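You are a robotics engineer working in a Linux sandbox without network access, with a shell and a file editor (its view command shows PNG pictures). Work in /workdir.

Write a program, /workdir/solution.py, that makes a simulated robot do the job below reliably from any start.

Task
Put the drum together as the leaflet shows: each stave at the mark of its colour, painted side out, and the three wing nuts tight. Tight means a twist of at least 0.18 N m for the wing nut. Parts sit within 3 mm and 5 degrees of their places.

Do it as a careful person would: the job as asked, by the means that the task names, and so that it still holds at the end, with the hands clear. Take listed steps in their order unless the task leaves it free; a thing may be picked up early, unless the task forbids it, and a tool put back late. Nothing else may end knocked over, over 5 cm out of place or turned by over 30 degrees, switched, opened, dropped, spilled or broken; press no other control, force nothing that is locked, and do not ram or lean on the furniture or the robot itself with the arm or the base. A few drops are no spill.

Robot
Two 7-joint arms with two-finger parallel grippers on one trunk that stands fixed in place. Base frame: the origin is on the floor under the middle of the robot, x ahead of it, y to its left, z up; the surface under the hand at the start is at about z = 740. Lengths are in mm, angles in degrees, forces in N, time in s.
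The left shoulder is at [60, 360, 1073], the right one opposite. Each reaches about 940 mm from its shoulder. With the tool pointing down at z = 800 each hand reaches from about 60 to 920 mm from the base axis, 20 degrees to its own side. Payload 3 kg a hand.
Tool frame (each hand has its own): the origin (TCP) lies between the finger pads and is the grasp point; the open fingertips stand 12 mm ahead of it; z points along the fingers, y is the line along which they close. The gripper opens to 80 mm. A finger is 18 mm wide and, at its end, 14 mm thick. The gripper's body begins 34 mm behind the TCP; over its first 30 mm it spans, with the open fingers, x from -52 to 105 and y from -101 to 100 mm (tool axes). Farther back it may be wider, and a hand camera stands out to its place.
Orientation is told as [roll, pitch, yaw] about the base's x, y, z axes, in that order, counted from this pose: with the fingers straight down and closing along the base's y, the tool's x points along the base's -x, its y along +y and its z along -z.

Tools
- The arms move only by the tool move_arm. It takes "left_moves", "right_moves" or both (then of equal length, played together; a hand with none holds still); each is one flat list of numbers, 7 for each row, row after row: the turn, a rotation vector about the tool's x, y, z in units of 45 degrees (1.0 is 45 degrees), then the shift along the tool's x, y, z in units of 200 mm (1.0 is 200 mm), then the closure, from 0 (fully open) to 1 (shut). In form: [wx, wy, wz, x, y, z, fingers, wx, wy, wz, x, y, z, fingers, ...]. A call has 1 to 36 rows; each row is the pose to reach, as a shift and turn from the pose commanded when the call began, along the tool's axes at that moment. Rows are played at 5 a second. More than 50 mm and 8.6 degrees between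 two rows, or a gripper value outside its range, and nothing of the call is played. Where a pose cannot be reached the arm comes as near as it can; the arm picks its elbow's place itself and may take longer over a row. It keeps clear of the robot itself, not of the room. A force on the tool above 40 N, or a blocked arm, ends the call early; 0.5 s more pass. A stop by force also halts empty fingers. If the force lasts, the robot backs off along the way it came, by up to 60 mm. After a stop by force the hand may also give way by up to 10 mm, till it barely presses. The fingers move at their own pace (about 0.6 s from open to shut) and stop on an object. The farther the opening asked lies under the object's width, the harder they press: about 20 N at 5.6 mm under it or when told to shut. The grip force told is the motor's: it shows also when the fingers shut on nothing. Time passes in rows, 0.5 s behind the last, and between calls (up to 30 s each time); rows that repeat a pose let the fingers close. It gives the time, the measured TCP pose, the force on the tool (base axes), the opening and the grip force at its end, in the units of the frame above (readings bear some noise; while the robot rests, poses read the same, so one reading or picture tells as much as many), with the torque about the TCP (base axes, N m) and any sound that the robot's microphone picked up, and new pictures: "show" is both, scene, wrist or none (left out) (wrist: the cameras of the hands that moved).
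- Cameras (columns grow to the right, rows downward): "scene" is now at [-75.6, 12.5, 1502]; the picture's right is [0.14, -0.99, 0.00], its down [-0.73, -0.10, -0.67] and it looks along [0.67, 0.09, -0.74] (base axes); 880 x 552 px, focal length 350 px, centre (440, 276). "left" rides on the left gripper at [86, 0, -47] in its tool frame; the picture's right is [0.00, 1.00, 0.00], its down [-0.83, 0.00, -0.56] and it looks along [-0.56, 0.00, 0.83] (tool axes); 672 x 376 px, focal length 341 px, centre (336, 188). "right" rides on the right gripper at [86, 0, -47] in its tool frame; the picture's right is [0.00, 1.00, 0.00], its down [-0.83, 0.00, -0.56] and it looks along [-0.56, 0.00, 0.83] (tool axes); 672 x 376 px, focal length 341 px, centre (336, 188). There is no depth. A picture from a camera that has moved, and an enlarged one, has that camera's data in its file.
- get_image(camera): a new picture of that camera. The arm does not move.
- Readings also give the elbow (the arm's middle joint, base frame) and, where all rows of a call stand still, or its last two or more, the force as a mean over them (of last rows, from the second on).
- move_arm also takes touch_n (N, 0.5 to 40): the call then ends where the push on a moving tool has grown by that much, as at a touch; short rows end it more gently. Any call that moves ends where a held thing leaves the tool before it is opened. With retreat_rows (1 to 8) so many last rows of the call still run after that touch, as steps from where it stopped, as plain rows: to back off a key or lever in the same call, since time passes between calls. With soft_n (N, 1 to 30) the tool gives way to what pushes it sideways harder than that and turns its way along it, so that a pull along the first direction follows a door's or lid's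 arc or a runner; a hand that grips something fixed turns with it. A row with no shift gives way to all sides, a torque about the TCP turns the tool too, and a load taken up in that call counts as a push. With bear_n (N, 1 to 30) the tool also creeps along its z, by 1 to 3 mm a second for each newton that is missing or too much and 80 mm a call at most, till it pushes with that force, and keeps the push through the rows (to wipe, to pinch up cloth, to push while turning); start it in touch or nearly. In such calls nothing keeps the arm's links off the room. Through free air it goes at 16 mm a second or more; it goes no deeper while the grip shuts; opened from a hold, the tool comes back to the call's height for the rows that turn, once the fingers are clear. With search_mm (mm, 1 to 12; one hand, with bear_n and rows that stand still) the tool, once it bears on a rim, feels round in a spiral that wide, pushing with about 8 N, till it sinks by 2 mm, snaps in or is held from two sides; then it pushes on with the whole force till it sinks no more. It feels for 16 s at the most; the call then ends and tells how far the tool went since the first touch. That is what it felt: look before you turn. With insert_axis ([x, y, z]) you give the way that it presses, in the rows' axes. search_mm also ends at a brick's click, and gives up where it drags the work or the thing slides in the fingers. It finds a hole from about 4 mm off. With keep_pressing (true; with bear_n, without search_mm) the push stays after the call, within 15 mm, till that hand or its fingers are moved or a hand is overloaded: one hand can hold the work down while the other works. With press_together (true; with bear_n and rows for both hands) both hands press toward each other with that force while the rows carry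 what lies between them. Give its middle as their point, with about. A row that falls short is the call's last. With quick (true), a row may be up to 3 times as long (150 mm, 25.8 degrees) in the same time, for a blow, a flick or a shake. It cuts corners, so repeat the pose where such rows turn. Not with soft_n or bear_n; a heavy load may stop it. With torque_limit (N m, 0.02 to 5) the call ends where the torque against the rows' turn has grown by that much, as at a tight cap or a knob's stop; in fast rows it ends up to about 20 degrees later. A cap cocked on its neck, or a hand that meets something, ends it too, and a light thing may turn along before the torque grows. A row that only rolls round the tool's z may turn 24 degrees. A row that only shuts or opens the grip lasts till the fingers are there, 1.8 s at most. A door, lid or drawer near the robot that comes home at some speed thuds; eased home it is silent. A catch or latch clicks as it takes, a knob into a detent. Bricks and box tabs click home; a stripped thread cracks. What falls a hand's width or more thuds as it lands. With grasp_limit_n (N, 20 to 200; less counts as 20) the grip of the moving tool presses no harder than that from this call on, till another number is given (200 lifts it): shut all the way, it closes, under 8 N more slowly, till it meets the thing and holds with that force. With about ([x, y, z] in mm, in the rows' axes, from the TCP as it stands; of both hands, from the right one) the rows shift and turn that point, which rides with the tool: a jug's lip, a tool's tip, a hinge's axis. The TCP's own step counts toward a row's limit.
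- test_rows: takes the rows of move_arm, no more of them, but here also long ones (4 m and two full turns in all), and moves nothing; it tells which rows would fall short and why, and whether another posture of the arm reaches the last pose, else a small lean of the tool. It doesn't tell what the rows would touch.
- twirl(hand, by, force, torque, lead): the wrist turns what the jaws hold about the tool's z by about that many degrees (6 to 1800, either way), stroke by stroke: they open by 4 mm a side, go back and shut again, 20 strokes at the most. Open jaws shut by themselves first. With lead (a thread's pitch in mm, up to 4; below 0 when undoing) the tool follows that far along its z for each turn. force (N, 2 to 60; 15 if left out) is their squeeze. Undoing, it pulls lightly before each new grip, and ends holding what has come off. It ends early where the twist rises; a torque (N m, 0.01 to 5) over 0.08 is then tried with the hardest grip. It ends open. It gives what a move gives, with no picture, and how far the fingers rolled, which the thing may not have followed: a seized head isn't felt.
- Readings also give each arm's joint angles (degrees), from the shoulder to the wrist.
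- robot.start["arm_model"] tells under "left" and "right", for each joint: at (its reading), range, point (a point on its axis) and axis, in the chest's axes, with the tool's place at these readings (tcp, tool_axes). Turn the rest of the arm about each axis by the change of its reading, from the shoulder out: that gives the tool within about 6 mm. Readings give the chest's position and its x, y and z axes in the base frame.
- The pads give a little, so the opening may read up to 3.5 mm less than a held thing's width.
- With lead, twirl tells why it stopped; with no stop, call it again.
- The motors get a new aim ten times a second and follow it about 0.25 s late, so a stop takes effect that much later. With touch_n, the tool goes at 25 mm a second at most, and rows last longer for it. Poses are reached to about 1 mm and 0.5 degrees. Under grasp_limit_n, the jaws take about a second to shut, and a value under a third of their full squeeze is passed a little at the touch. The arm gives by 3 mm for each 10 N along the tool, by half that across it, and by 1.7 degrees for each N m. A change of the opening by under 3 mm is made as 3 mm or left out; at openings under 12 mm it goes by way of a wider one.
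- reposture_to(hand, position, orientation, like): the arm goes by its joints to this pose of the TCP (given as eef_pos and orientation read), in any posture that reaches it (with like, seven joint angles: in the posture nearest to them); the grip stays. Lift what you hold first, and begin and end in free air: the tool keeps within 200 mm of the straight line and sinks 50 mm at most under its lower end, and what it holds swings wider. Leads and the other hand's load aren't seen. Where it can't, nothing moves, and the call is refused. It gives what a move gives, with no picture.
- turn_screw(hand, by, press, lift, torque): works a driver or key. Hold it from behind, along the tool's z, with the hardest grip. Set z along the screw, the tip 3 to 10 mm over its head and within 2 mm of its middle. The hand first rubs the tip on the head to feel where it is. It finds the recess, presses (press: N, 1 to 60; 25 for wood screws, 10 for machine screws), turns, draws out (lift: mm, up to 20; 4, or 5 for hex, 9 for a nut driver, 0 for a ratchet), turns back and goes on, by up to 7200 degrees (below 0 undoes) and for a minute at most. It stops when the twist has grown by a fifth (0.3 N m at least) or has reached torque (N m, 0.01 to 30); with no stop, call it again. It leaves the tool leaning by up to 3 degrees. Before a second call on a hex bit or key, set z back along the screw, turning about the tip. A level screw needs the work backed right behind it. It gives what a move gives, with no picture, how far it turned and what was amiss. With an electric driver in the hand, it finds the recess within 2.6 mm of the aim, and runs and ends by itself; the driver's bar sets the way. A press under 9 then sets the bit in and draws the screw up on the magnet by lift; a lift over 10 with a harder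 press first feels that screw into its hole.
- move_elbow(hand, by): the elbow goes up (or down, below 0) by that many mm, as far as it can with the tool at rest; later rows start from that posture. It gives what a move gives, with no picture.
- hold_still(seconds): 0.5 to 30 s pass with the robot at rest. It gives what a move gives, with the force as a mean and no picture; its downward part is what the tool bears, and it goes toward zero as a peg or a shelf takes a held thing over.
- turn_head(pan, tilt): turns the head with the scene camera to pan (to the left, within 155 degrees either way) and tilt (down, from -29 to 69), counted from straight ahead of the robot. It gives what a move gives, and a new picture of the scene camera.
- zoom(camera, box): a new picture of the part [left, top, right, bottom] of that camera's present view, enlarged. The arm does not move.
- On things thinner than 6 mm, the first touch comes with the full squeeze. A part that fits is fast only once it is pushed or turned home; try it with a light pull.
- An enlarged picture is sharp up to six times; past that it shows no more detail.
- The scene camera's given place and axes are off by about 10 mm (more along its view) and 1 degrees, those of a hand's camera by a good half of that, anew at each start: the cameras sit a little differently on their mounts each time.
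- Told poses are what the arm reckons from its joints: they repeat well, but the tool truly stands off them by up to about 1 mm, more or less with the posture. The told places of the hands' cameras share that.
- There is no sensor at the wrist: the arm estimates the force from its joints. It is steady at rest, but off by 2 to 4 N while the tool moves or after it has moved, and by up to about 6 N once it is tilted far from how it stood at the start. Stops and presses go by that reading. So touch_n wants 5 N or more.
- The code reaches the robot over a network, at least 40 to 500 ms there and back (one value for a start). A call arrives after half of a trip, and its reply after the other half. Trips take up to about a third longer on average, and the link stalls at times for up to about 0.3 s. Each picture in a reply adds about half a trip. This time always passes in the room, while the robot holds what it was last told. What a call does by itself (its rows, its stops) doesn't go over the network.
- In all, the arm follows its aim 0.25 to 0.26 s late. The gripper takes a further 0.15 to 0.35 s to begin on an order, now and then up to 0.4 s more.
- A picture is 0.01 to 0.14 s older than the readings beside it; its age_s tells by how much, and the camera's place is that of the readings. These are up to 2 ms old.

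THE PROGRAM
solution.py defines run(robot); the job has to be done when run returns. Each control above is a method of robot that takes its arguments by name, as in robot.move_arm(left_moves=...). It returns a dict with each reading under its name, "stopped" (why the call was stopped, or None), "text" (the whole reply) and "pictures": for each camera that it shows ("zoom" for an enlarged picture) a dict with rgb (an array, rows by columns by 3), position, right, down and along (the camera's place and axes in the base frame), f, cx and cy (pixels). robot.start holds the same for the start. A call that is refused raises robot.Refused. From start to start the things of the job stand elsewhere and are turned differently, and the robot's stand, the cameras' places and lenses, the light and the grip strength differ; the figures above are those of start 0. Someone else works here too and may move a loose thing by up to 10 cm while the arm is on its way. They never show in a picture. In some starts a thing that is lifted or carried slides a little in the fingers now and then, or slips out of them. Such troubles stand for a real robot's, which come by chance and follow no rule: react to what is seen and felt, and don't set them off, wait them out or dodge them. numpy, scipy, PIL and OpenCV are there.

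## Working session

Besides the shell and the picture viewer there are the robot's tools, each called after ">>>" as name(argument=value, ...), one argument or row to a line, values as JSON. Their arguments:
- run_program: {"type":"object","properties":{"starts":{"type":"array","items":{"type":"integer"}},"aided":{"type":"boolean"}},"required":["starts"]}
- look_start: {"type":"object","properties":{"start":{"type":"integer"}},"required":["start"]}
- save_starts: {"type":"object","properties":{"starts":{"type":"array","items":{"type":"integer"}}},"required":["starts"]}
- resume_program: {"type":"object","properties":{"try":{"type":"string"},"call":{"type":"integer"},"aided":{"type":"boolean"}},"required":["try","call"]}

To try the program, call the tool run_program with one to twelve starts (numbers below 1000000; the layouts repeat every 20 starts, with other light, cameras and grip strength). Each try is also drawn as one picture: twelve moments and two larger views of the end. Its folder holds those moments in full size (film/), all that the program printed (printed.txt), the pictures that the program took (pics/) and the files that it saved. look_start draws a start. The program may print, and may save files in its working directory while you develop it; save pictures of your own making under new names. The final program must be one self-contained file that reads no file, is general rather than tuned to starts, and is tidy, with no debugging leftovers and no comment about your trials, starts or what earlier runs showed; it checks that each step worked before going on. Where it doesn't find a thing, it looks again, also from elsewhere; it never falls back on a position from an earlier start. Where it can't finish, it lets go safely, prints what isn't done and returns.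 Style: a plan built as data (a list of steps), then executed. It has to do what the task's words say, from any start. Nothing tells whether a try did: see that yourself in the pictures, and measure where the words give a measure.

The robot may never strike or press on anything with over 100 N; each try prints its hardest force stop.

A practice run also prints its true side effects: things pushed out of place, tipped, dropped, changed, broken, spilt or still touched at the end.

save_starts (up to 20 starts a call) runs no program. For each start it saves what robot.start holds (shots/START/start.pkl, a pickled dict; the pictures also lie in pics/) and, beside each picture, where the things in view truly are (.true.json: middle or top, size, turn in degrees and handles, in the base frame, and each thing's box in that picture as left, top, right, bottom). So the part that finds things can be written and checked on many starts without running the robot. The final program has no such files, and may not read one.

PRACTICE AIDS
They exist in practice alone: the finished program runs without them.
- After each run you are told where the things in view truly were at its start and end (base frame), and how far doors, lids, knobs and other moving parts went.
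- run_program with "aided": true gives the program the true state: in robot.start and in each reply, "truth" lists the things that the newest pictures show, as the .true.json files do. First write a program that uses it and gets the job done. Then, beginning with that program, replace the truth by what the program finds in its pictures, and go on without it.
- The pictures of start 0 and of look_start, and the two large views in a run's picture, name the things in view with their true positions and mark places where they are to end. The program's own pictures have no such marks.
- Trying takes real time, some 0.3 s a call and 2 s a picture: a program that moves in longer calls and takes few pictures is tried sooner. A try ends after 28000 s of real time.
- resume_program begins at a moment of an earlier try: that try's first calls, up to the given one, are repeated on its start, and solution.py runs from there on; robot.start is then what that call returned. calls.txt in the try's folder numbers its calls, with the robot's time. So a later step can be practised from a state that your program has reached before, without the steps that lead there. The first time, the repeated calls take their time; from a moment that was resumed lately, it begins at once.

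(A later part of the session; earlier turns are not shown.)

```bash
cd /workdir && ls && wc -l src/*.py && cat build.py && cat hooks.py
```

```text
ba0.py
ba1.py
ba2.py
build.py
coarse0.pkl
coarse1.pkl
dev.py
dv.py
e1.py
e2.py
e3.py
e4.py
ed.py
g1.py
g2.py
g3.py
g4.py
g5.py
g6.py
he0.npy
he1.npy
hooks.py
lg.py
lib0.py
lib1.py
lq.py
mont.py
o0.txt
o1.txt
patch.py
pics
rp.py
runs
s0.txt
s1.txt
shots
sim.py
solution.py
src
src_039
src_bak1
src_v1
start0
t1.py
t2.py
t20.py
t21.py
t22.py
t23.py
t24.py
t25.py
t26.py
t27.py
t28.py
t29.py
t3.py
t30.py
t31.py
t32.py
t33.py
t34.py
t35.py
t36.py
t37.py
t4.py
t5.py
t6.py
t7.py
tl.py
tools_show.py
tq.py
trk.py
v
   116 src/a_geom.py
   149 src/b_shapes.py
   345 src/c_vision.py
   290 src/d_arm.py
   170 src/e_find.py
   312 src/f_bench.py
   363 src/g_moves.py
   421 src/h_work.py
  2166 total
"""build.py [final] | [stop=N] [state=file] [patch=file]"""
import sys,glob,base64
A=dict(a.split('=',1) if '=' in a else (a,1) for a in sys.argv[1:])
s=''.join(open(f).read() for f in sorted(glob.glob('/workdir/src/*.py')))
if 'final' not in A:
    st=base64.b64encode(open(A['state'],'rb').read()).decode() if 'state' in A else ''
    s+=f"\nFIRST={int(A['state'][-8:-4]) if 'state' in A else 0}\nDROPS={A.get('drops',0)}\nDROPP={A.get('p',1)}\nDROPKIND={A.get('kinds','stave').split(',')}\nSTOP={A.get('stop',99)}\nSTATE={st!r}\nPATCH={open(A['patch']).read() if 'patch' in A else ''!r}\n"+open('/workdir/hooks.py').read()
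open('/workdir/solution.py','w').write(s); compile(s,'solution.py','exec'); print(len(s.split('\n')),'lines')


# ======== development hooks
import pickle as _pk, zlib as _z, time as _t, traceback as _tb, base64 as _b64, io as _io
np.set_printoptions(precision=2,suppress=True,linewidth=200)
_LOG=open('log.txt','w') if not globals().get('OFFLINE') else __import__('sys').stdout
np.set_printoptions(legacy='1.25')
def say(*a): print(*a,file=_LOG,flush=True)
def _six(T): return np.r_[at(T),turn_of(T)]
def _strip(o):
    if isinstance(o,dict): return {k:(('crc',_z.crc32(np.ascontiguousarray(v).tobytes())) if k=='rgb' else _strip(v)) for k,v in o.items()}
    return o
class _Rec:
    def __init__(s,robot): s.robot=robot; s.start=robot.start; s.Refused=robot.Refused; s.n=FIRST; s.f=open('calls.pkl','wb'); _pk.dump(dict(_strip(robot.start),first=FIRST),s.f)
    def __getattr__(s,name):
        def call(**k):
            s.n+=1
            try: r=getattr(s.robot,name)(**k)
            except s.robot.Refused as e:
                _pk.dump((name,k,str(e)),s.f); s.f.flush(); say('#',s.n,name,'REFUSED',e); raise
            _pk.dump((name,k,_strip(r)),s.f); s.f.flush()
            if name=='move_arm':
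                h='left' if 'left_moves' in k else 'right'
                ex=[x for x in r['text'].split('\n') if not any(q in x for q in('clock','_eef_pos','_orientation','_contact_f','_moment','_gripper_','_joint an','_elbow','chest ','head pan','joints allow'))]
                say('  #',s.n,h[0],len(k[h+'_moves'])//7,{a:b for a,b in k.items() if 'moves' not in a} or '','t',r['clock'],r[h+'_eef_pos'],r[h+'_orientation'],'F',r[h+'_contact_force'],'M',r[h+'_moment'],'w',r[h+'_gripper_width'],r[h+'_gripper_force'],ex or '')
            return r
        return call
_SHAPES={k:v for k,v in globals().items() if isinstance(v,Shape)}
_CLS={k:v for k,v in globals().items() if isinstance(v,type)}
class _P(_pk.Pickler):
    def persistent_id(s,o):
        if isinstance(o,Shape):
            for k,v in _SHAPES.items():
                if v is o: return 'S'+k
        if isinstance(o,type) and _CLS.get(o.__name__) is o and o.__name__ not in('cKDTree','Rotation'): return 'C'+o.__name__
        if hasattr(o,'Refused') and not isinstance(o,type): return 'R'
def _dump(w):
    w.bench.crowd=(None,None,None); w.rig.wide=dict(w.rig.wide); rgb=w.rig.wide['rgb']; w.rig.wide['rgb']=np.shape(rgb)
    rd=w.rig.reading; w.rig.reading={k:v for k,v in rd.items() if k not in('pictures','truth')}
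    f=_io.BytesIO(); _P(f).dump(w); w.rig.wide['rgb']=rgb; return _z.compress(f.getvalue())
def _undump(data,robot):
    class U(_pk.Unpickler):
        def persistent_load(s,k): return robot if k=='R' else (_SHAPES if k[0]=='S' else _CLS)[k[1:]]
    w=U(_io.BytesIO(_z.decompress(data))).load(); w.rig.wide['rgb']=np.zeros(w.rig.wide['rgb'],np.uint8); return w
def _wrap(cls,name,after=None,before=None):
    f=getattr(cls,name)
    def g(s,*a,**k):
        pre=before(s,*a,**k) if before else None; t=_t.process_time()
        r=f(s,*a,**k)
        if after: say(' ',name,*after(s,r,pre,*a,**k),'(%.1fs)'%(_t.process_time()-t))
        return r
    setattr(cls,name,g)
def _before_do(s,step):
    i=s.plan.index(step); n=getattr(s.rig.robot,'n',0); say('== step',i,step.name,'call',n,'t',s.rig.reading['clock'])
    if not globals().get('OFFLINE'): open('state_%02d_%04d.bin'%(i,n),'wb').write(_dump(s))
    if i>=STOP: raise SystemExit
_wrap(Worker,'do',before=_before_do)
def _before_survey(s):
    n=getattr(s.rig.robot,'n',0); say('== survey call',n,'t',s.rig.reading['clock'])
    if not globals().get('OFFLINE'): s.surveying=True; open('state_99_%04d.bin'%n,'wb').write(_dump(s)); s.surveying=False
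_wrap(Worker,'survey',lambda s,r,p:(''.join('+' if x.done else '-' for x in s.plan),[b.name for b in s.bench.missing()]),_before_survey)
_wrap(Router,'first_move',lambda s,r,p,*a:(r.part.name,_six(r.part.pose).round(),round(r.cost,2),r.hand,'grasp',_six(r.grasp.tool@spin(Y,180)).round(),'seat' if r.seats else ('stage',_six(r.goal).round().tolist()),'PASS' if r.second else ''))
_wrap(Bench,'calibrate',lambda s,r,p,h,v:(h,_six(s.rig.mounts[h].pose),'base',_six(s.base.pose),[round(support([x],s.base,[]),2) for x in v],[round(support([x],x.fingers[HANDS.index(h)],[]),2) for x in v]))
_wrap(Bench,'take_stock',lambda s,r,p,*a:(_six(s.rig.mounts['scene'].pose),s.marks,[(b.name,at(b.pose).round().tolist()) for b in s.bodies if b.kind!='stave']))
_wrap(Bench,'find_missing',lambda s,r,p,*a:([(b.name,_six(b.pose).round().tolist() if b.known else None) for b in p],),lambda s,*a:[b for b in s.parts if not b.known])
_wrap(Bench,'track_base',lambda s,r,p,sc,cl=None:(_six(s.base.pose),'sup',[round(support([v],s.base,s.bodies),2) for v in(sc,cl) if v],'scene off',_six(inv(pose(middle_of(s.base)))@sc.pose@inv(sc.told@s.rig.mounts['scene'].pose)@pose(middle_of(s.base)))))
_wrap(Bench,'track_held',lambda s,r,p,v,part:(round(r,2),[round(support([x],part,s.bodies),2) for x in v],'moved',_six(part.pose@inv(p))),lambda s,v,part:part.pose)
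_wrap(Bench,'spot',lambda s,r,p,v,part,*a:(part.name,round(r[0],2),'at',at(r[1]),'moved',at(r[1])-at(p),turn_of(r[1]@inv(p))),lambda s,v,part,*a:part.pose)
_wrap(Worker,'pull_tight',lambda s,r,p,h,nut,*a:(h,r,_six(nut.pose),'idle',np.median(s.idle[h]).round(2)))
_wrap(Bench,'track_drag',lambda s,r,p,*a:(round(r,2),_six(s.base.pose)))
_wrap(Bench,'track_rack',lambda s,r,p,v:(_six(s.rack.pose),_six(p)),lambda s,v:s.rack.pose)
_wrap(Bench,'review',lambda s,r,p,v,parts:([b.name for b in parts if not b.known],))
_wrap(Bench,'identify',lambda s,r,p,v,kind,f:(kind,_six(f),'z',f[:3,2],'y',f[:3,1]))
_T=Trouble.__init__
def _ti(s,*a): _T(s,*a); say('!! TROUBLE',*a)
Trouble.__init__=_ti
_run=run
if globals().get('DROPS'):
    _play=Rig.play; _rng=None; _left={}; _count=[0]
    def _play2(s,hand,path,opening=None,**o):
        global _rng
        if _rng is None: _rng=np.random.default_rng(int(s.reading['clock']*977+s.robot.start['left_eef_pos'][0]*31+DROPS))
        part=s.held[hand]
        if part and part.kind in DROPKIND and len(path)>2 and opening is None:
            if part not in _left: _left[part]=int(_rng.integers(2,50)) if _rng.random()<DROPP else 1e9
            if _left[part]<len(path):
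                k=int(_left[part]); _left[part]=1e9; aim=s.tool(hand); o.pop('touch_n',0)
                rows=[float(v) for i,f in enumerate(path[:k+2][:36]) for v in (*turn_of(inv(aim)@f)/45,*at(inv(aim)@f)/200,1.0 if i<min(k,34) else 1-(s.grip[hand]+8)/80)]
                s.ask('move_arm',**{hand+'_moves':rows}); s.closure[hand]=rows[-1]; s.release(hand).known=False
                say('INJECT',at(s.tool(hand))); raise Dropped('injected drop')
            _left[part]-=len(path)
        return _play(s,hand,path,opening,**o)
    Rig.play=_play2
def _replan(w):
    w.__dict__.setdefault('idle',dict(left=[],right=[]))
    w.bench.__dict__.setdefault('ghosts',[]); w.__dict__.setdefault('origin',None)
    w.plan+=make_plan(w.bench.marks)[len(w.plan):]; w.router=Router(w.planner)
    for a,b in zip(w.plan,make_plan(w.bench.marks)): a.__dict__={**b.__dict__,**{k:v for k,v in a.__dict__.items() if k in('part','done')}}
    for p in w.bench.parts: p.__dict__.setdefault('covered',p.placed and p.kind!=[s.kind for s in w.plan if s.done][-1])
    for a in w.plan:
        if a.done and a.kind=='buffer': a.part.pose=w.bench.base.pose@a.seat
def run(robot):
    rec=_Rec(robot)
    try:
        if STATE:
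            w=_undump(_b64.b64decode(STATE),rec); w.rig.reading=robot.start; w.router=Router(w.planner); _replan(w); exec(PATCH,dict(globals(),w=w)); w.bench.__dict__.setdefault('ghosts',[]); w.__dict__.setdefault('origin',None); getattr(w,'surveying',False) and w.survey(); w.carry_out(); w.clear_hands(); print([s.name for s in w.plan if not s.done])
        else: _run(rec)
    except SystemExit: pass
    except Exception: say(_tb.format_exc()); print(_tb.format_exc()[-120:])
    say('cpu',_t.process_time())
```

```bash
cd /workdir && cat src/a_geom.py src/b_shapes.py src/d_arm.py
```

```text
"""Puts the drum together: staves, bearing ring, head, hoop, buffers and wing nuts.

Every part has a model of its edges, which is fitted to the pictures of the scene camera and of
the hands' cameras. Lengths are in mm and angles in degrees; a pose is a 4 x 4 matrix.
"""
import contextlib
import itertools

import cv2
import numpy as np
from scipy import ndimage
from scipy.optimize import least_squares
from scipy.spatial import cKDTree
from scipy.spatial.transform import Rotation

# ---------------------------------------------------------------- geometry

X, Y, Z = np.eye(3)
FINGERS_DOWN = np.diag([-1.0, 1.0, -1.0])
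HANDS = ("left", "right")


class Trouble(Exception):
    """A step did not go as it should."""


def other(hand):
    return HANDS[hand == "left"]


def unit(v):
    v = np.asarray(v, float)
    return v / np.maximum(np.linalg.norm(v, axis=-1, keepdims=True), 1e-12)


def norm(v):
    return float(np.linalg.norm(v))


def turn(vector):
    return Rotation.from_rotvec(vector, degrees=True).as_matrix()


def turn_of(matrix):
    return Rotation.from_matrix(matrix[:3, :3]).as_rotvec(degrees=True)


def pose(place=(0, 0, 0), axes=np.eye(3)):
    place, axes = np.asarray(place, float), np.asarray(axes, float)
    out = np.zeros(np.broadcast_shapes(place.shape[:-1], axes.shape[:-2]) + (4, 4))
    out[..., :3, :3], out[..., :3, 3], out[..., 3, 3] = axes, place, 1
    return out


def shift(x=0.0, y=0.0, z=0.0):
    return pose([x, y, z])


def spin(axis, angle):
    return pose(axes=turn(np.multiply.outer(angle, axis)))


def inv(frame):
    return np.linalg.inv(frame)


def apply(frame, points):
    return np.asarray(points, float) @ frame[:3, :3].T + frame[:3, 3]


def at(frame):
    return frame[..., :3, 3]


def heading(v):
    return float(np.degrees(np.arctan2(v[1], v[0])))


def angle(a, b):
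    return float(np.degrees(np.arccos(np.clip(unit(a) @ unit(b), -1, 1))))


def wrap(degrees, period=360):
    return (degrees + period / 2) % period - period / 2


def polar(r, degrees, z=0.0):
    a = np.radians(degrees)
    return np.stack(np.broadcast_arrays(r * np.cos(a), r * np.sin(a), float(z)), -1)


def swing(a, b):
    """The shortest turn that takes direction a to direction b, as a rotation vector."""
    return unit(np.cross(a, b)) * angle(a, b)


def level(frame):
    """The frame with its z set upright."""
    return pose(at(frame), turn(swing(frame[:3, 2], Z)) @ frame[:3, :3])


def span(reach, step):
    n = int(round(reach / step))
    return np.arange(-n, n + 1) * float(step)


def grid(*axes):
    return np.stack(np.meshgrid(*[np.atleast_1d(a) for a in axes], indexing="ij"), -1).reshape(-1, len(axes))


def varied(frame, pivot, offsets):
    """The frame, shifted and turned by each row of offsets in the axes of pivot."""
    offsets = np.asarray(offsets, float)
    return pivot @ pose(offsets[..., :3], turn(offsets[..., 3:])) @ inv(pivot) @ frame


# ---------------------------------------------------------------- shapes


class Shape:
    """Edges to look for, convex solids that hide what is behind them, and points on the surface.

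    An edge sample holds its point, its direction and the normals of the two faces that meet there.
    A smooth one shows only as an outline.
    """

    def __init__(self, edges=(), smooth=(), solids=(), cloud=()):
        self.edges = np.reshape(edges, (-1, 4, 3))
        self.smooth = np.array(smooth, bool)
        self.solids = list(solids)
        self.cloud = np.reshape(cloud, (-1, 3))

    def __add__(self, other):
        return Shape(np.concatenate([self.edges, other.edges]), np.concatenate([self.smooth, other.smooth]),
                     self.solids + other.solids, np.concatenate([self.cloud, other.cloud]))

    def moved(self, frame):
        edges = self.edges @ frame[:3, :3].T
        edges[:, 0] += at(frame)
        return Shape(edges, self.smooth, [s @ inv(frame) for s in self.solids], apply(frame, self.cloud))

    def around(self, count):
        return sum((self.moved(spin(Z, 360 * k / count)) for k in range(count)), Shape())

    def where(self, test):
        keep = test(*self.edges[:, 0].T)
        return Shape(self.edges[keep], self.smooth[keep], self.solids, self.cloud)

    def unseen(self):
        return Shape(solids=self.solids, cloud=self.cloud)


def line(a, b, first, second, step, smooth=False):
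    a, b = np.asarray(a, float), np.asarray(b, float)
    n = max(1, int(round(norm(b - a) / step)))
    points = a + (b - a) * (np.arange(n)[:, None] + 0.5) / n
    return Shape(np.stack(np.broadcast_arrays(points, unit(b - a), first, second), 1), [smooth] * n)


def prism(corners, low, high, step=4.0, hollow=False):
    """An upright prism over a convex outline that runs anticlockwise, or a hole of that form."""
    a = np.column_stack([np.asarray(corners, float)[:, :2], np.zeros(len(corners))])
    b = np.roll(a, -1, 0)
    normals = unit(np.cross(b - a, Z)) * (-1 if hollow else 1)
    shape = Shape()
    for p, q, n, before in zip(a, b, normals, np.roll(normals, 1, 0)):
        shape += line(p + high * Z, q + high * Z, Z, n, step) + line(p + low * Z, q + low * Z, -Z, n, step)
        shape += line(p + low * Z, p + high * Z, before, n, max(step, (high - low) / 24), angle(before, n) < 20)
    if not hollow:
        sides = np.column_stack([normals, -(normals * a).sum(1)])
        shape.solids = [np.vstack([sides, [0, 0, 1, -high], [0, 0, -1, low]])]
        rim = np.concatenate([np.linspace(p, q, int(norm(q - p) / 8) + 1, endpoint=False) for p, q in zip(a, b)])
        rim = rim[np.unique(np.round(rim / 4), axis=0, return_index=True)[1]]
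        shape.cloud = np.concatenate([rim + z * Z for z in np.linspace(low, high, int((high - low) / 8) + 2)])
    return shape


def box(xs, ys, zs, step=4.0):
    (x0, x1), (y0, y1) = sorted(xs), sorted(ys)
    return prism([(x0, y0), (x1, y0), (x1, y1), (x0, y1)], *zs, step=step)


def cylinder(r, low, high, step=4.0, hollow=False):
    n = int(np.clip(2.4 * r, 24, 120))
    return prism(polar(r / np.cos(np.pi / n), np.arange(n) * 360 / n), low, high, step, hollow)


def tube(inner, outer, low, high, step=4.0):
    shape = cylinder(outer, low, high, step) + cylinder(inner, low, high, step, hollow=True)
    radii = np.array([1.01 * inner, outer, outer, 1.01 * inner])
    sectors = prism(polar(radii, [-7.5, -7.5, 7.5, 7.5]), low, high).unseen().around(24)
    shape.solids = sectors.solids
    shape.cloud = np.concatenate([shape.cloud, shape.cloud * [inner / outer, inner / outer, 1]])
    return shape


def drawn(points, step=3.0):
    """A line drawn on a level face."""
    return sum((line(a, b, Z, Z, step) for a, b in zip(points[:-1], points[1:])), Shape())


BASE_HEIGHT, SLOT_RADIUS, ROD_RADIUS, ROD_HEIGHT = 26.4, 63.35, 99.0, 200.0
STAVE_LENGTH, TENON, PITCH = 120.0, 12.0, 1.0
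THREAD = cylinder(3, -30, -0.9, 1.2).where(lambda x, y, z: z > -29.9)
RACK_HEIGHT, RACK_PLACES = 20.0, grid([-78, 0, 78], [-46, 0, 46])


def base_shape():
    """Origin on the table under the axis, x toward a rod."""
    top = BASE_HEIGHT
    slot = drawn([[59.9, -12, top], [66.8, -12, top], [66.8, 12, top], [59.9, 12, top], [59.9, -12, top]])
    arc = np.linspace(-16.2, 16.2, 9)
    for inner, outer in (51.5, 58.2), (71.1, 79.2):
        slot += drawn(np.concatenate([polar(inner, arc, top), polar(outer, arc[::-1], top), polar(inner, arc[:1], top)]))
    ear = box((86, 110.8), (-12, 12), (4, 7.8), 2.5).where(lambda x, y, z: (x > 88) & (z > 7.7))
    rod = cylinder(2.7, 12, 170).where(lambda x, y, z: abs(z - 92) < 77) + THREAD.moved(shift(z=ROD_HEIGHT))
    body = cylinder(85, 0, 16).where(lambda x, y, z: z > 15.9) + tube(50, 80, 0, top).unseen()
    body += Shape(cloud=polar(65, span(180, 8), top))
    return slot.moved(spin(Z, 20)).around(9) + (ear + rod.moved(shift(ROD_RADIUS))).around(3) + body


def stave_shape():
    """Origin in the middle of the top end, z up along it, y out of the painted side."""
    outline = np.vstack([[[-20.9, 58, 0], [20.9, 58, 0]], polar(69, np.linspace(70.2, 109.8, 11))]) - [0, 63.5, 0]
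    tenon = box((-11.5, 11.5), (-3.2, 2.8), (-STAVE_LENGTH - TENON, -STAVE_LENGTH), 2.5)
    return prism(outline, -STAVE_LENGTH, 0, 2.5) + tenon.where(lambda x, y, z: z < -STAVE_LENGTH - 1)


def nut_shape():
    """Origin under the barrel, z along the thread, the wings along y."""
    outline = [(8.4, 2.7), (12, 4), (20, 14), (20, 21), (17, 24), (12, 23), (6, 11)]
    wing = prism(outline, -1.75, 1.75, 1.5).moved(pose(axes=np.column_stack([Y, Z, X])))
    return cylinder(8.5, 0, 11, 1.5) + cylinder(3.3, 0, 11, hollow=True).where(lambda x, y, z: abs(z - 5.5) > 5) \
        + wing.where(lambda x, y, z: (y > 8.7) | (z > 11.2)).around(2)


def hoop_shape():
    """Origin under the middle, x toward an ear."""
    ear = box((84, 111), (-12.5, 12.5), (13, 16), 2.5).where(lambda x, y, z: (x > 86) & (z > 15.9))
    hole = cylinder(3.8, 13, 16, hollow=True).where(lambda x, y, z: z > 15.9).moved(shift(ROD_RADIUS))
    wall = tube(79.7, 85.1, 0, 16).where(
        lambda x, y, z: (abs(wrap(np.degrees(np.arctan2(y, x)), 120)) > 9) | (np.hypot(x, y) < 82))
    return wall + (ear + hole).around(3)


def fingers_shape(opening):
    """The fingers in the tool's frame, with the edges that the hand's camera sees of them."""
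    y = opening / 2
    finger = line([8.8, y + 1, 9.7], [8.8, y + 13, 9.7], X, X, 1)
    finger += line([8.8, y + 9.05, -6], [8.8, y + 9.05, 8.5], X, X, 0.7) + line([8.8, y + 14.05, -6], [8.8, y + 14.05, 7], X, X, 1)
    finger += box((-8.8, 8.8), (y + 0.5, y + 14), (-7.3, 9.7)).unseen()
    finger += box((-10.5, 10.5), (y + 2, y + 24), (-34, -7.3)).unseen()
    return finger + finger.moved(pose(axes=np.diag([1.0, -1.0, 1.0])))


BASE, STAVE, NUT, HOOP = base_shape(), stave_shape(), nut_shape(), hoop_shape()
RING = tube(56.6, 78, 0, 21)
HEAD = tube(70.4, 76.5, 8.7, 22) + cylinder(86.3, 0, 8.7) + Shape(cloud=grid(span(48, 12), span(48, 12), 8.7))
BUFFER = cylinder(10, 0, 12, 1.5) + cylinder(3.5, 0, 12, hollow=True).where(lambda x, y, z: abs(z - 6) > 5.9)
RACK = box((-115, 115), (-62, 62), (0, RACK_HEIGHT), 6) + Shape(cloud=grid(span(108, 12), span(48, 12), RACK_HEIGHT))
FULL_RACK = sum((STAVE.moved(shift(*p, RACK_HEIGHT + STAVE_LENGTH)) for p in RACK_PLACES), RACK.unseen())
LEAFLET = box((0, 2), (-210, 210), (0, 297), 12).where(lambda x, y, z: x < 0.1).moved(shift(z=2) @ spin(Y, 30))
LEAFLET.cloud = apply(spin(Y, 30), grid(0, span(210, 15), np.arange(0, 301, 15)))


# ---------------------------------------------------------------- arms

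CAMERA = pose([86, 0, -47], np.column_stack([Y, [-0.827, 0, -0.562], [-0.562, 0, 0.827]]))
HAND_BOXES = np.array([[[-20, -102, -70], [20, 102, -34]], [[-32, -102, -110], [32, 102, -70]],
                       [[-52, -16, -84], [0, 16, -46]], [[70, -14, -90], [108, 14, -48]],
                       [[0, -20, -125], [95, 20, -72]], [[-46, -46, -190], [46, 46, -110]]], float)
HAND = sum((box(*corners.T).unseen() for corners in HAND_BOXES), Shape())


class Dropped(Trouble):
    """The held part has left the fingers."""


def downward(yaw):
    return turn(yaw * Z) @ FINGERS_DOWN


def backed(tool, by):
    return tool @ shift(z=-by)


def raised(frame, by):
    return shift(z=by) @ frame


def hand_boxes(opening):
    y = opening / 2
    fingers = np.array([[[-9, y, -8], [9, y + 14.5, 12]], [[-10.5, y, -34], [10.5, y + 26, -8]]])
    return np.concatenate([fingers, np.sort(fingers * [1, -1, 1], axis=1), HAND_BOXES])


def hand_gaps(tool, opening, cloud, floor):
    """How far each box of the hand is from the cloud or the floor; the first four are the fingers."""
    boxes = hand_boxes(opening)
    low = tool[2, 3] + (boxes * tool[2, :3]).min(1).sum(1) - floor
    local = apply(inv(tool), cloud[abs(cloud - at(tool)).max(1) < 260])[:, None]
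    outside = np.maximum(np.maximum(boxes[:, 0] - local, local - boxes[:, 1]), 0)
    return np.linalg.norm(outside, axis=2).min(0, initial=200), low


class Arm:
    """One arm's kinematics, as far as they are needed to judge reach and room."""

    def __init__(self, hand, start):
        model = start["arm_model"][hand]
        chest = pose(start["chest position"], np.transpose(start["chest axes"]))
        self.side = 1 if hand == "left" else -1
        self.zero, self.limits = np.array(model["at"], float), np.array(model["range"], float).T
        self.points, self.axes = apply(chest, model["point"]), unit(np.array(model["axis"]) @ chest[:3, :3].T)
        self.tool = chest @ pose(model["tcp"], Rotation.from_matrix(np.transpose(model["tool_axes"])).as_matrix())
        elbow, wrist, last = self.points[[3, 5, 6]]
        inward, back = -self.side * self.axes[5] * np.sign(self.axes[5, 1]), unit(elbow - wrist)
        self.balls = [(4, wrist + 75 * inward, 56), (4, wrist + 70 * inward + 70 * back, 50),
                      (4, wrist + 45 * inward + 140 * back, 50), (4, wrist + 220 * back, 62),
                      (4, wrist + 300 * back, 65), (3, elbow, 85), (5, wrist, 58),
                      (5, (wrist + last) / 2, 55), (5, backed(self.tool, 215)[:3, 3], 55)]

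    def links(self, joints):
        turns = turn(self.axes * (joints - self.zero)[:, None])
        moves = pose(self.points - np.einsum("kij,kj->ki", turns, self.points), turns)
        return np.array(list(itertools.accumulate(moves, np.matmul)))

    def solve(self, tool, joints, rounds=8):
        """Joint angles near the given ones that bring the tool there, or None."""
        joints = np.array(joints, float)
        for _ in range(rounds):
            links = self.links(joints)
            now = links[-1] @ self.tool
            error = np.r_[at(tool) - at(now), 4 * turn_of(tool @ inv(now))]
            if norm(error) < 0.5:
                return joints
            axes = np.einsum("kij,kj->ki", links[:, :3, :3], self.axes)
            points = np.einsum("kij,kj->ki", links[:, :3, :3], self.points) + at(links)
            slope = np.hstack([np.cross(axes, at(now) - points) * np.pi / 180, 4 * axes]).T
            step = slope.T @ np.linalg.solve(slope @ slope.T + 0.02 * np.eye(6), error)
            joints = np.clip(joints + step * min(1, 25 / abs(step).max()), self.limits[0] + 4, self.limits[1] - 4)
        return None

    def posture(self, tool):
        """Joint angles for that pose with the elbow up, or None."""
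        joints = self.zero.copy()
        for frame in self.between(self.tool, tool, 120, 30):
            joints[2] *= 0.5
            joints = self.solve(frame, joints, 14)
            if joints is None:
                break
        return joints

    def bearing(self, tool):
        return heading(at(backed(tool, 207)) - self.points[0]) - 45 * self.side

    def split(self, tool):
        """The tool's lean as a rotation vector, and its yaw counted within the last joint's range."""
        lean = swing(-Z, tool[:3, 2])
        middle = self.bearing(tool)
        return lean, middle + wrap(heading((turn(-lean) @ tool[:3, :3] @ FINGERS_DOWN)[:, 0]) - middle)

    def wrist(self, tool):
        """How far the last joint is from the middle of its range, about; turning a nut on makes it less."""
        return self.split(tool)[1] - self.bearing(tool)

    def stretch(self, tool):
        """How far the wrist is from the shoulder."""
        way = at(backed(tool, 207)) - self.points[0]
        along = way @ tool[:3, 2]
        return float(np.hypot(along, norm(way - along * tool[:3, 2]) - 88))

    def between(self, start, end, step, turn_step):
        """Poses from just after start up to end."""
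        (lean0, yaw0), (lean1, yaw1) = self.split(start), self.split(end)
        if norm(turn_of(inv(start) @ end)) < 30:
            yaw1 = yaw0 + wrap(yaw1 - yaw0)
        n = int(np.ceil(max(norm(at(end) - at(start)) / step, np.hypot(norm(lean1 - lean0), yaw1 - yaw0) / turn_step, 0.01)))
        return [pose(at(start) + t * (at(end) - at(start)), turn(lean0 + t * (lean1 - lean0)) @ downward(yaw0 + t * (yaw1 - yaw0)))
                for t in np.arange(1, n + 1) / n]

    def spheres(self, joints):
        links = self.links(joints)
        return np.array([apply(links[k], p) for k, p, _ in self.balls]), np.array([r for _, _, r in self.balls])

    def outline(self, joints):
        """The arm as a shape that hides things."""
        centres, radii = self.spheres(joints)
        ways = unit([w for w in itertools.product((-1, 0, 1), repeat=3) if any(w)])
        return Shape(solids=[np.column_stack([ways, -ways @ c - r]) for c, r in zip(centres, radii)],
                     cloud=centres[:, None] + 1.2 * radii[:, None, None] * ways)

    def gap(self, joints, tree, floor):
        centres, radii = self.spheres(joints)
        return float((np.minimum(tree.query(centres)[0], centres[:, 2] - floor) - radii).min())


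class Rig:
    """The robot: its readings, its moves and its pictures."""

    def __init__(self, robot):
        self.robot, self.reading = robot, robot.start
        self.arms = {hand: Arm(hand, robot.start) for hand in HANDS}
        self.mounts = {camera: Mount() for camera in HANDS + ("scene",)}
        self.closure = dict.fromkeys(HANDS, 0.0)
        self.held, self.grip = dict.fromkeys(HANDS), dict.fromkeys(HANDS, 0.0)
        self.wide = robot.start["pictures"]["scene"]

    def tool(self, hand):
        axes = Rotation.from_euler("xyz", self.reading[hand + "_orientation"], degrees=True).as_matrix()
        return pose(self.reading[hand + "_eef_pos"], axes @ FINGERS_DOWN)

    def opening(self, hand):
        return float(self.reading[hand + "_gripper_width"])

    def force(self, hand):
        return np.array(self.reading[hand + "_contact_force"], float)

    def moment(self, hand):
        return np.array(self.reading[hand + "_moment"], float)

    def joints(self, hand):
        return np.array(self.reading[hand + "_joint angles"], float)

    def where(self, body):
        return self.tool(body.hand) @ body.pose if body.hand else body.pose

    def ask(self, control, **arguments):
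        try:
            reply = getattr(self.robot, control)(**arguments)
        except self.robot.Refused as refusal:
            raise Trouble(f"{control} was refused: {refusal}") from None
        if "left_eef_pos" in reply:
            self.reading = reply
        return reply

    def play(self, hand, path, opening=None, **options):
        """Plays the poses as rows. Tells whether all of them were reached."""
        if opening is not None:
            self.closure[hand] = float(np.clip(1 - opening / 80, 0, 1))
        aim = self.tool(hand)
        while path:
            count = 1
            while count < min(36, len(path)) and norm(turn_of(inv(aim) @ path[count])) < 160:
                count += 1
            steps = [inv(aim) @ frame for frame in path[:count]]
            rows = [float(v) for s in steps for v in (*turn_of(s) / 45, *at(s) / 200, self.closure[hand])]
            reply = self.ask("move_arm", **{hand + "_moves": rows}, **options)
            self.feel_grip(hand, reply["stopped"] or "")
            if reply["stopped"] or "out of reach" in reply["text"]:
                return False
            aim, path = path[count - 1], path[count:]
        return True

    def roll(self, hand, by, each, **options):
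        """Turns the tool about its z, following a thread where it turns forward. Returns the turn and whether it was stopped."""
        start = self.tool(hand)
        angles = np.linspace(0, by, int(np.ceil(abs(by) / each)) + 1)[1:37]
        rows = [float(v) for a in angles for v in (0, 0, a / 45, 0, 0, PITCH * max(a, 0) / 360 / 200, self.closure[hand])]
        stopped = self.ask("move_arm", **{hand + "_moves": rows}, **options)["stopped"]
        self.feel_grip(hand, stopped or "")
        return by / 2 + wrap(heading((inv(start) @ self.tool(hand))[:, 0]) - by / 2), bool(stopped)

    def feel_grip(self, hand, stopped):
        part = self.held[hand]
        if part and ("left the tool" in stopped or self.opening(hand) < 0.6 * self.grip[hand]):
            self.release(hand).known = False
            raise Dropped(f"the {part.name} slipped from the fingers")

    def take(self, hand, part):
        part.pose, part.hand = inv(self.tool(hand)) @ self.where(part), hand
        self.held[hand], self.grip[hand] = part, self.opening(hand)

    def release(self, hand):
        part = self.held[hand]
        part.pose, part.hand, self.held[hand] = self.where(part), None, None
        return part

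    def path(self, hand, stops, step=35.0, turn_step=8.0):
        out = [self.tool(hand)]
        for stop in stops:
            out += self.arms[hand].between(out[-1], stop, step, turn_step)
        return out[1:]

    def move(self, hand, *stops, step=35.0, opening=None, **options):
        """Goes through the poses by straight lines, and has to arrive."""
        path = self.path(hand, stops, step)
        if not self.play(hand, path + path[-1:], opening, **options):
            raise Trouble(f"the {hand} arm fell short: {self.reading['stopped'] or 'out of reach'}")

    def feel_way(self, hand, goal, step=2.0, touch=7.0):
        """Goes slowly toward the pose till something is touched. Returns the way that is left."""
        self.play(hand, self.path(hand, [goal], step, 3), touch_n=touch)
        return norm(at(goal) - at(self.tool(hand)))

    def set_fingers(self, hand, opening):
        self.play(hand, [self.tool(hand)] * 2, opening)
        return self.opening(hand)

    def settle(self, hand, goal, points, within=0.3, back=Z):
        """Comes up to the pose, again if need be, till the points (in the tool's frame) stand right across the way."""
        for _ in range(4):
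            self.move(hand, pose(7 * back) @ goal, goal, step=7)
            miss = apply(self.tool(hand), points) - apply(goal, points)
            if np.linalg.norm(np.cross(miss, back), axis=-1).max() < within:
                break

    def view(self, picture, camera):
        fingers = [Body("fingers", fingers_shape(self.opening(hand)), np.eye(4), hand) for hand in HANDS]
        others = [hand for hand in HANDS if hand != camera]
        arms = [Body("hand", HAND, np.eye(4), hand) for hand in others]
        arms += [Body("arm", self.arms[hand].outline(self.joints(hand)), np.eye(4)) for hand in others]
        return View(picture, self.mounts[camera], {hand: self.tool(hand) for hand in HANDS}, fingers, arms)

    def look(self, hand):
        return self.view(self.ask("get_image", camera=hand)["pictures"][hand], hand)

    def look_wide(self):
        self.wide = self.ask("get_image", camera="scene")["pictures"]["scene"]
        return self.view(self.wide, "scene")

    def swivel(self, hand):
        """How far the elbow has wandered round from its usual place."""
        return abs(self.joints(hand)[2])

    def unwind(self, hand):
        like = self.arms[hand].posture(self.tool(hand))
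        self.ask("reposture_to", hand=hand, position=self.reading[hand + "_eef_pos"],
                 orientation=self.reading[hand + "_orientation"], like=[float(v) for v in like])

    def turn_head(self, pan, tilt):
        self.ask("turn_head", pan=float(pan), tilt=float(tilt))

    def enlarged(self, corner, size):
        bounds = [float(v) for v in (*corner, *(corner + size))]
        return self.ask("zoom", camera="scene", box=bounds)["pictures"]["zoom"]

    def look_at(self, points):
        """An enlarged picture of the scene camera that shows the points."""
        whole = View(self.wide, self.mounts["scene"])
        pixels = whole.project(points)
        size = whole.size * np.clip(((np.ptp(pixels, axis=0) + 12) / whole.size).max(), 1 / 6, 1)
        corner = np.clip((pixels.min(0) + pixels.max(0) - size) / 2, 0, whole.size - size)
        return self.view(self.enlarged(corner, size), "scene")

    def look_over(self, points, factor=4):
        """The same, put together from several pictures that are each enlarged by the factor."""
        whole = View(self.wide, self.mounts["scene"])
        pixels, size = np.clip(whole.project(points), 0, whole.size), whole.size // factor
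        counts = np.ceil(np.ptp(pixels, axis=0) / size).astype(int)
        corner = np.clip(np.round((pixels.min(0) + pixels.max(0) - counts * size) / 2), 0, whole.size - counts * size)
        tiles = [[self.enlarged(corner + size * [i, j], size) for i in range(counts[0])] for j in range(counts[1])]
        return self.view(dict(tiles[0][0], rgb=np.vstack([np.hstack([t["rgb"] for t in row]) for row in tiles])), "scene")
```

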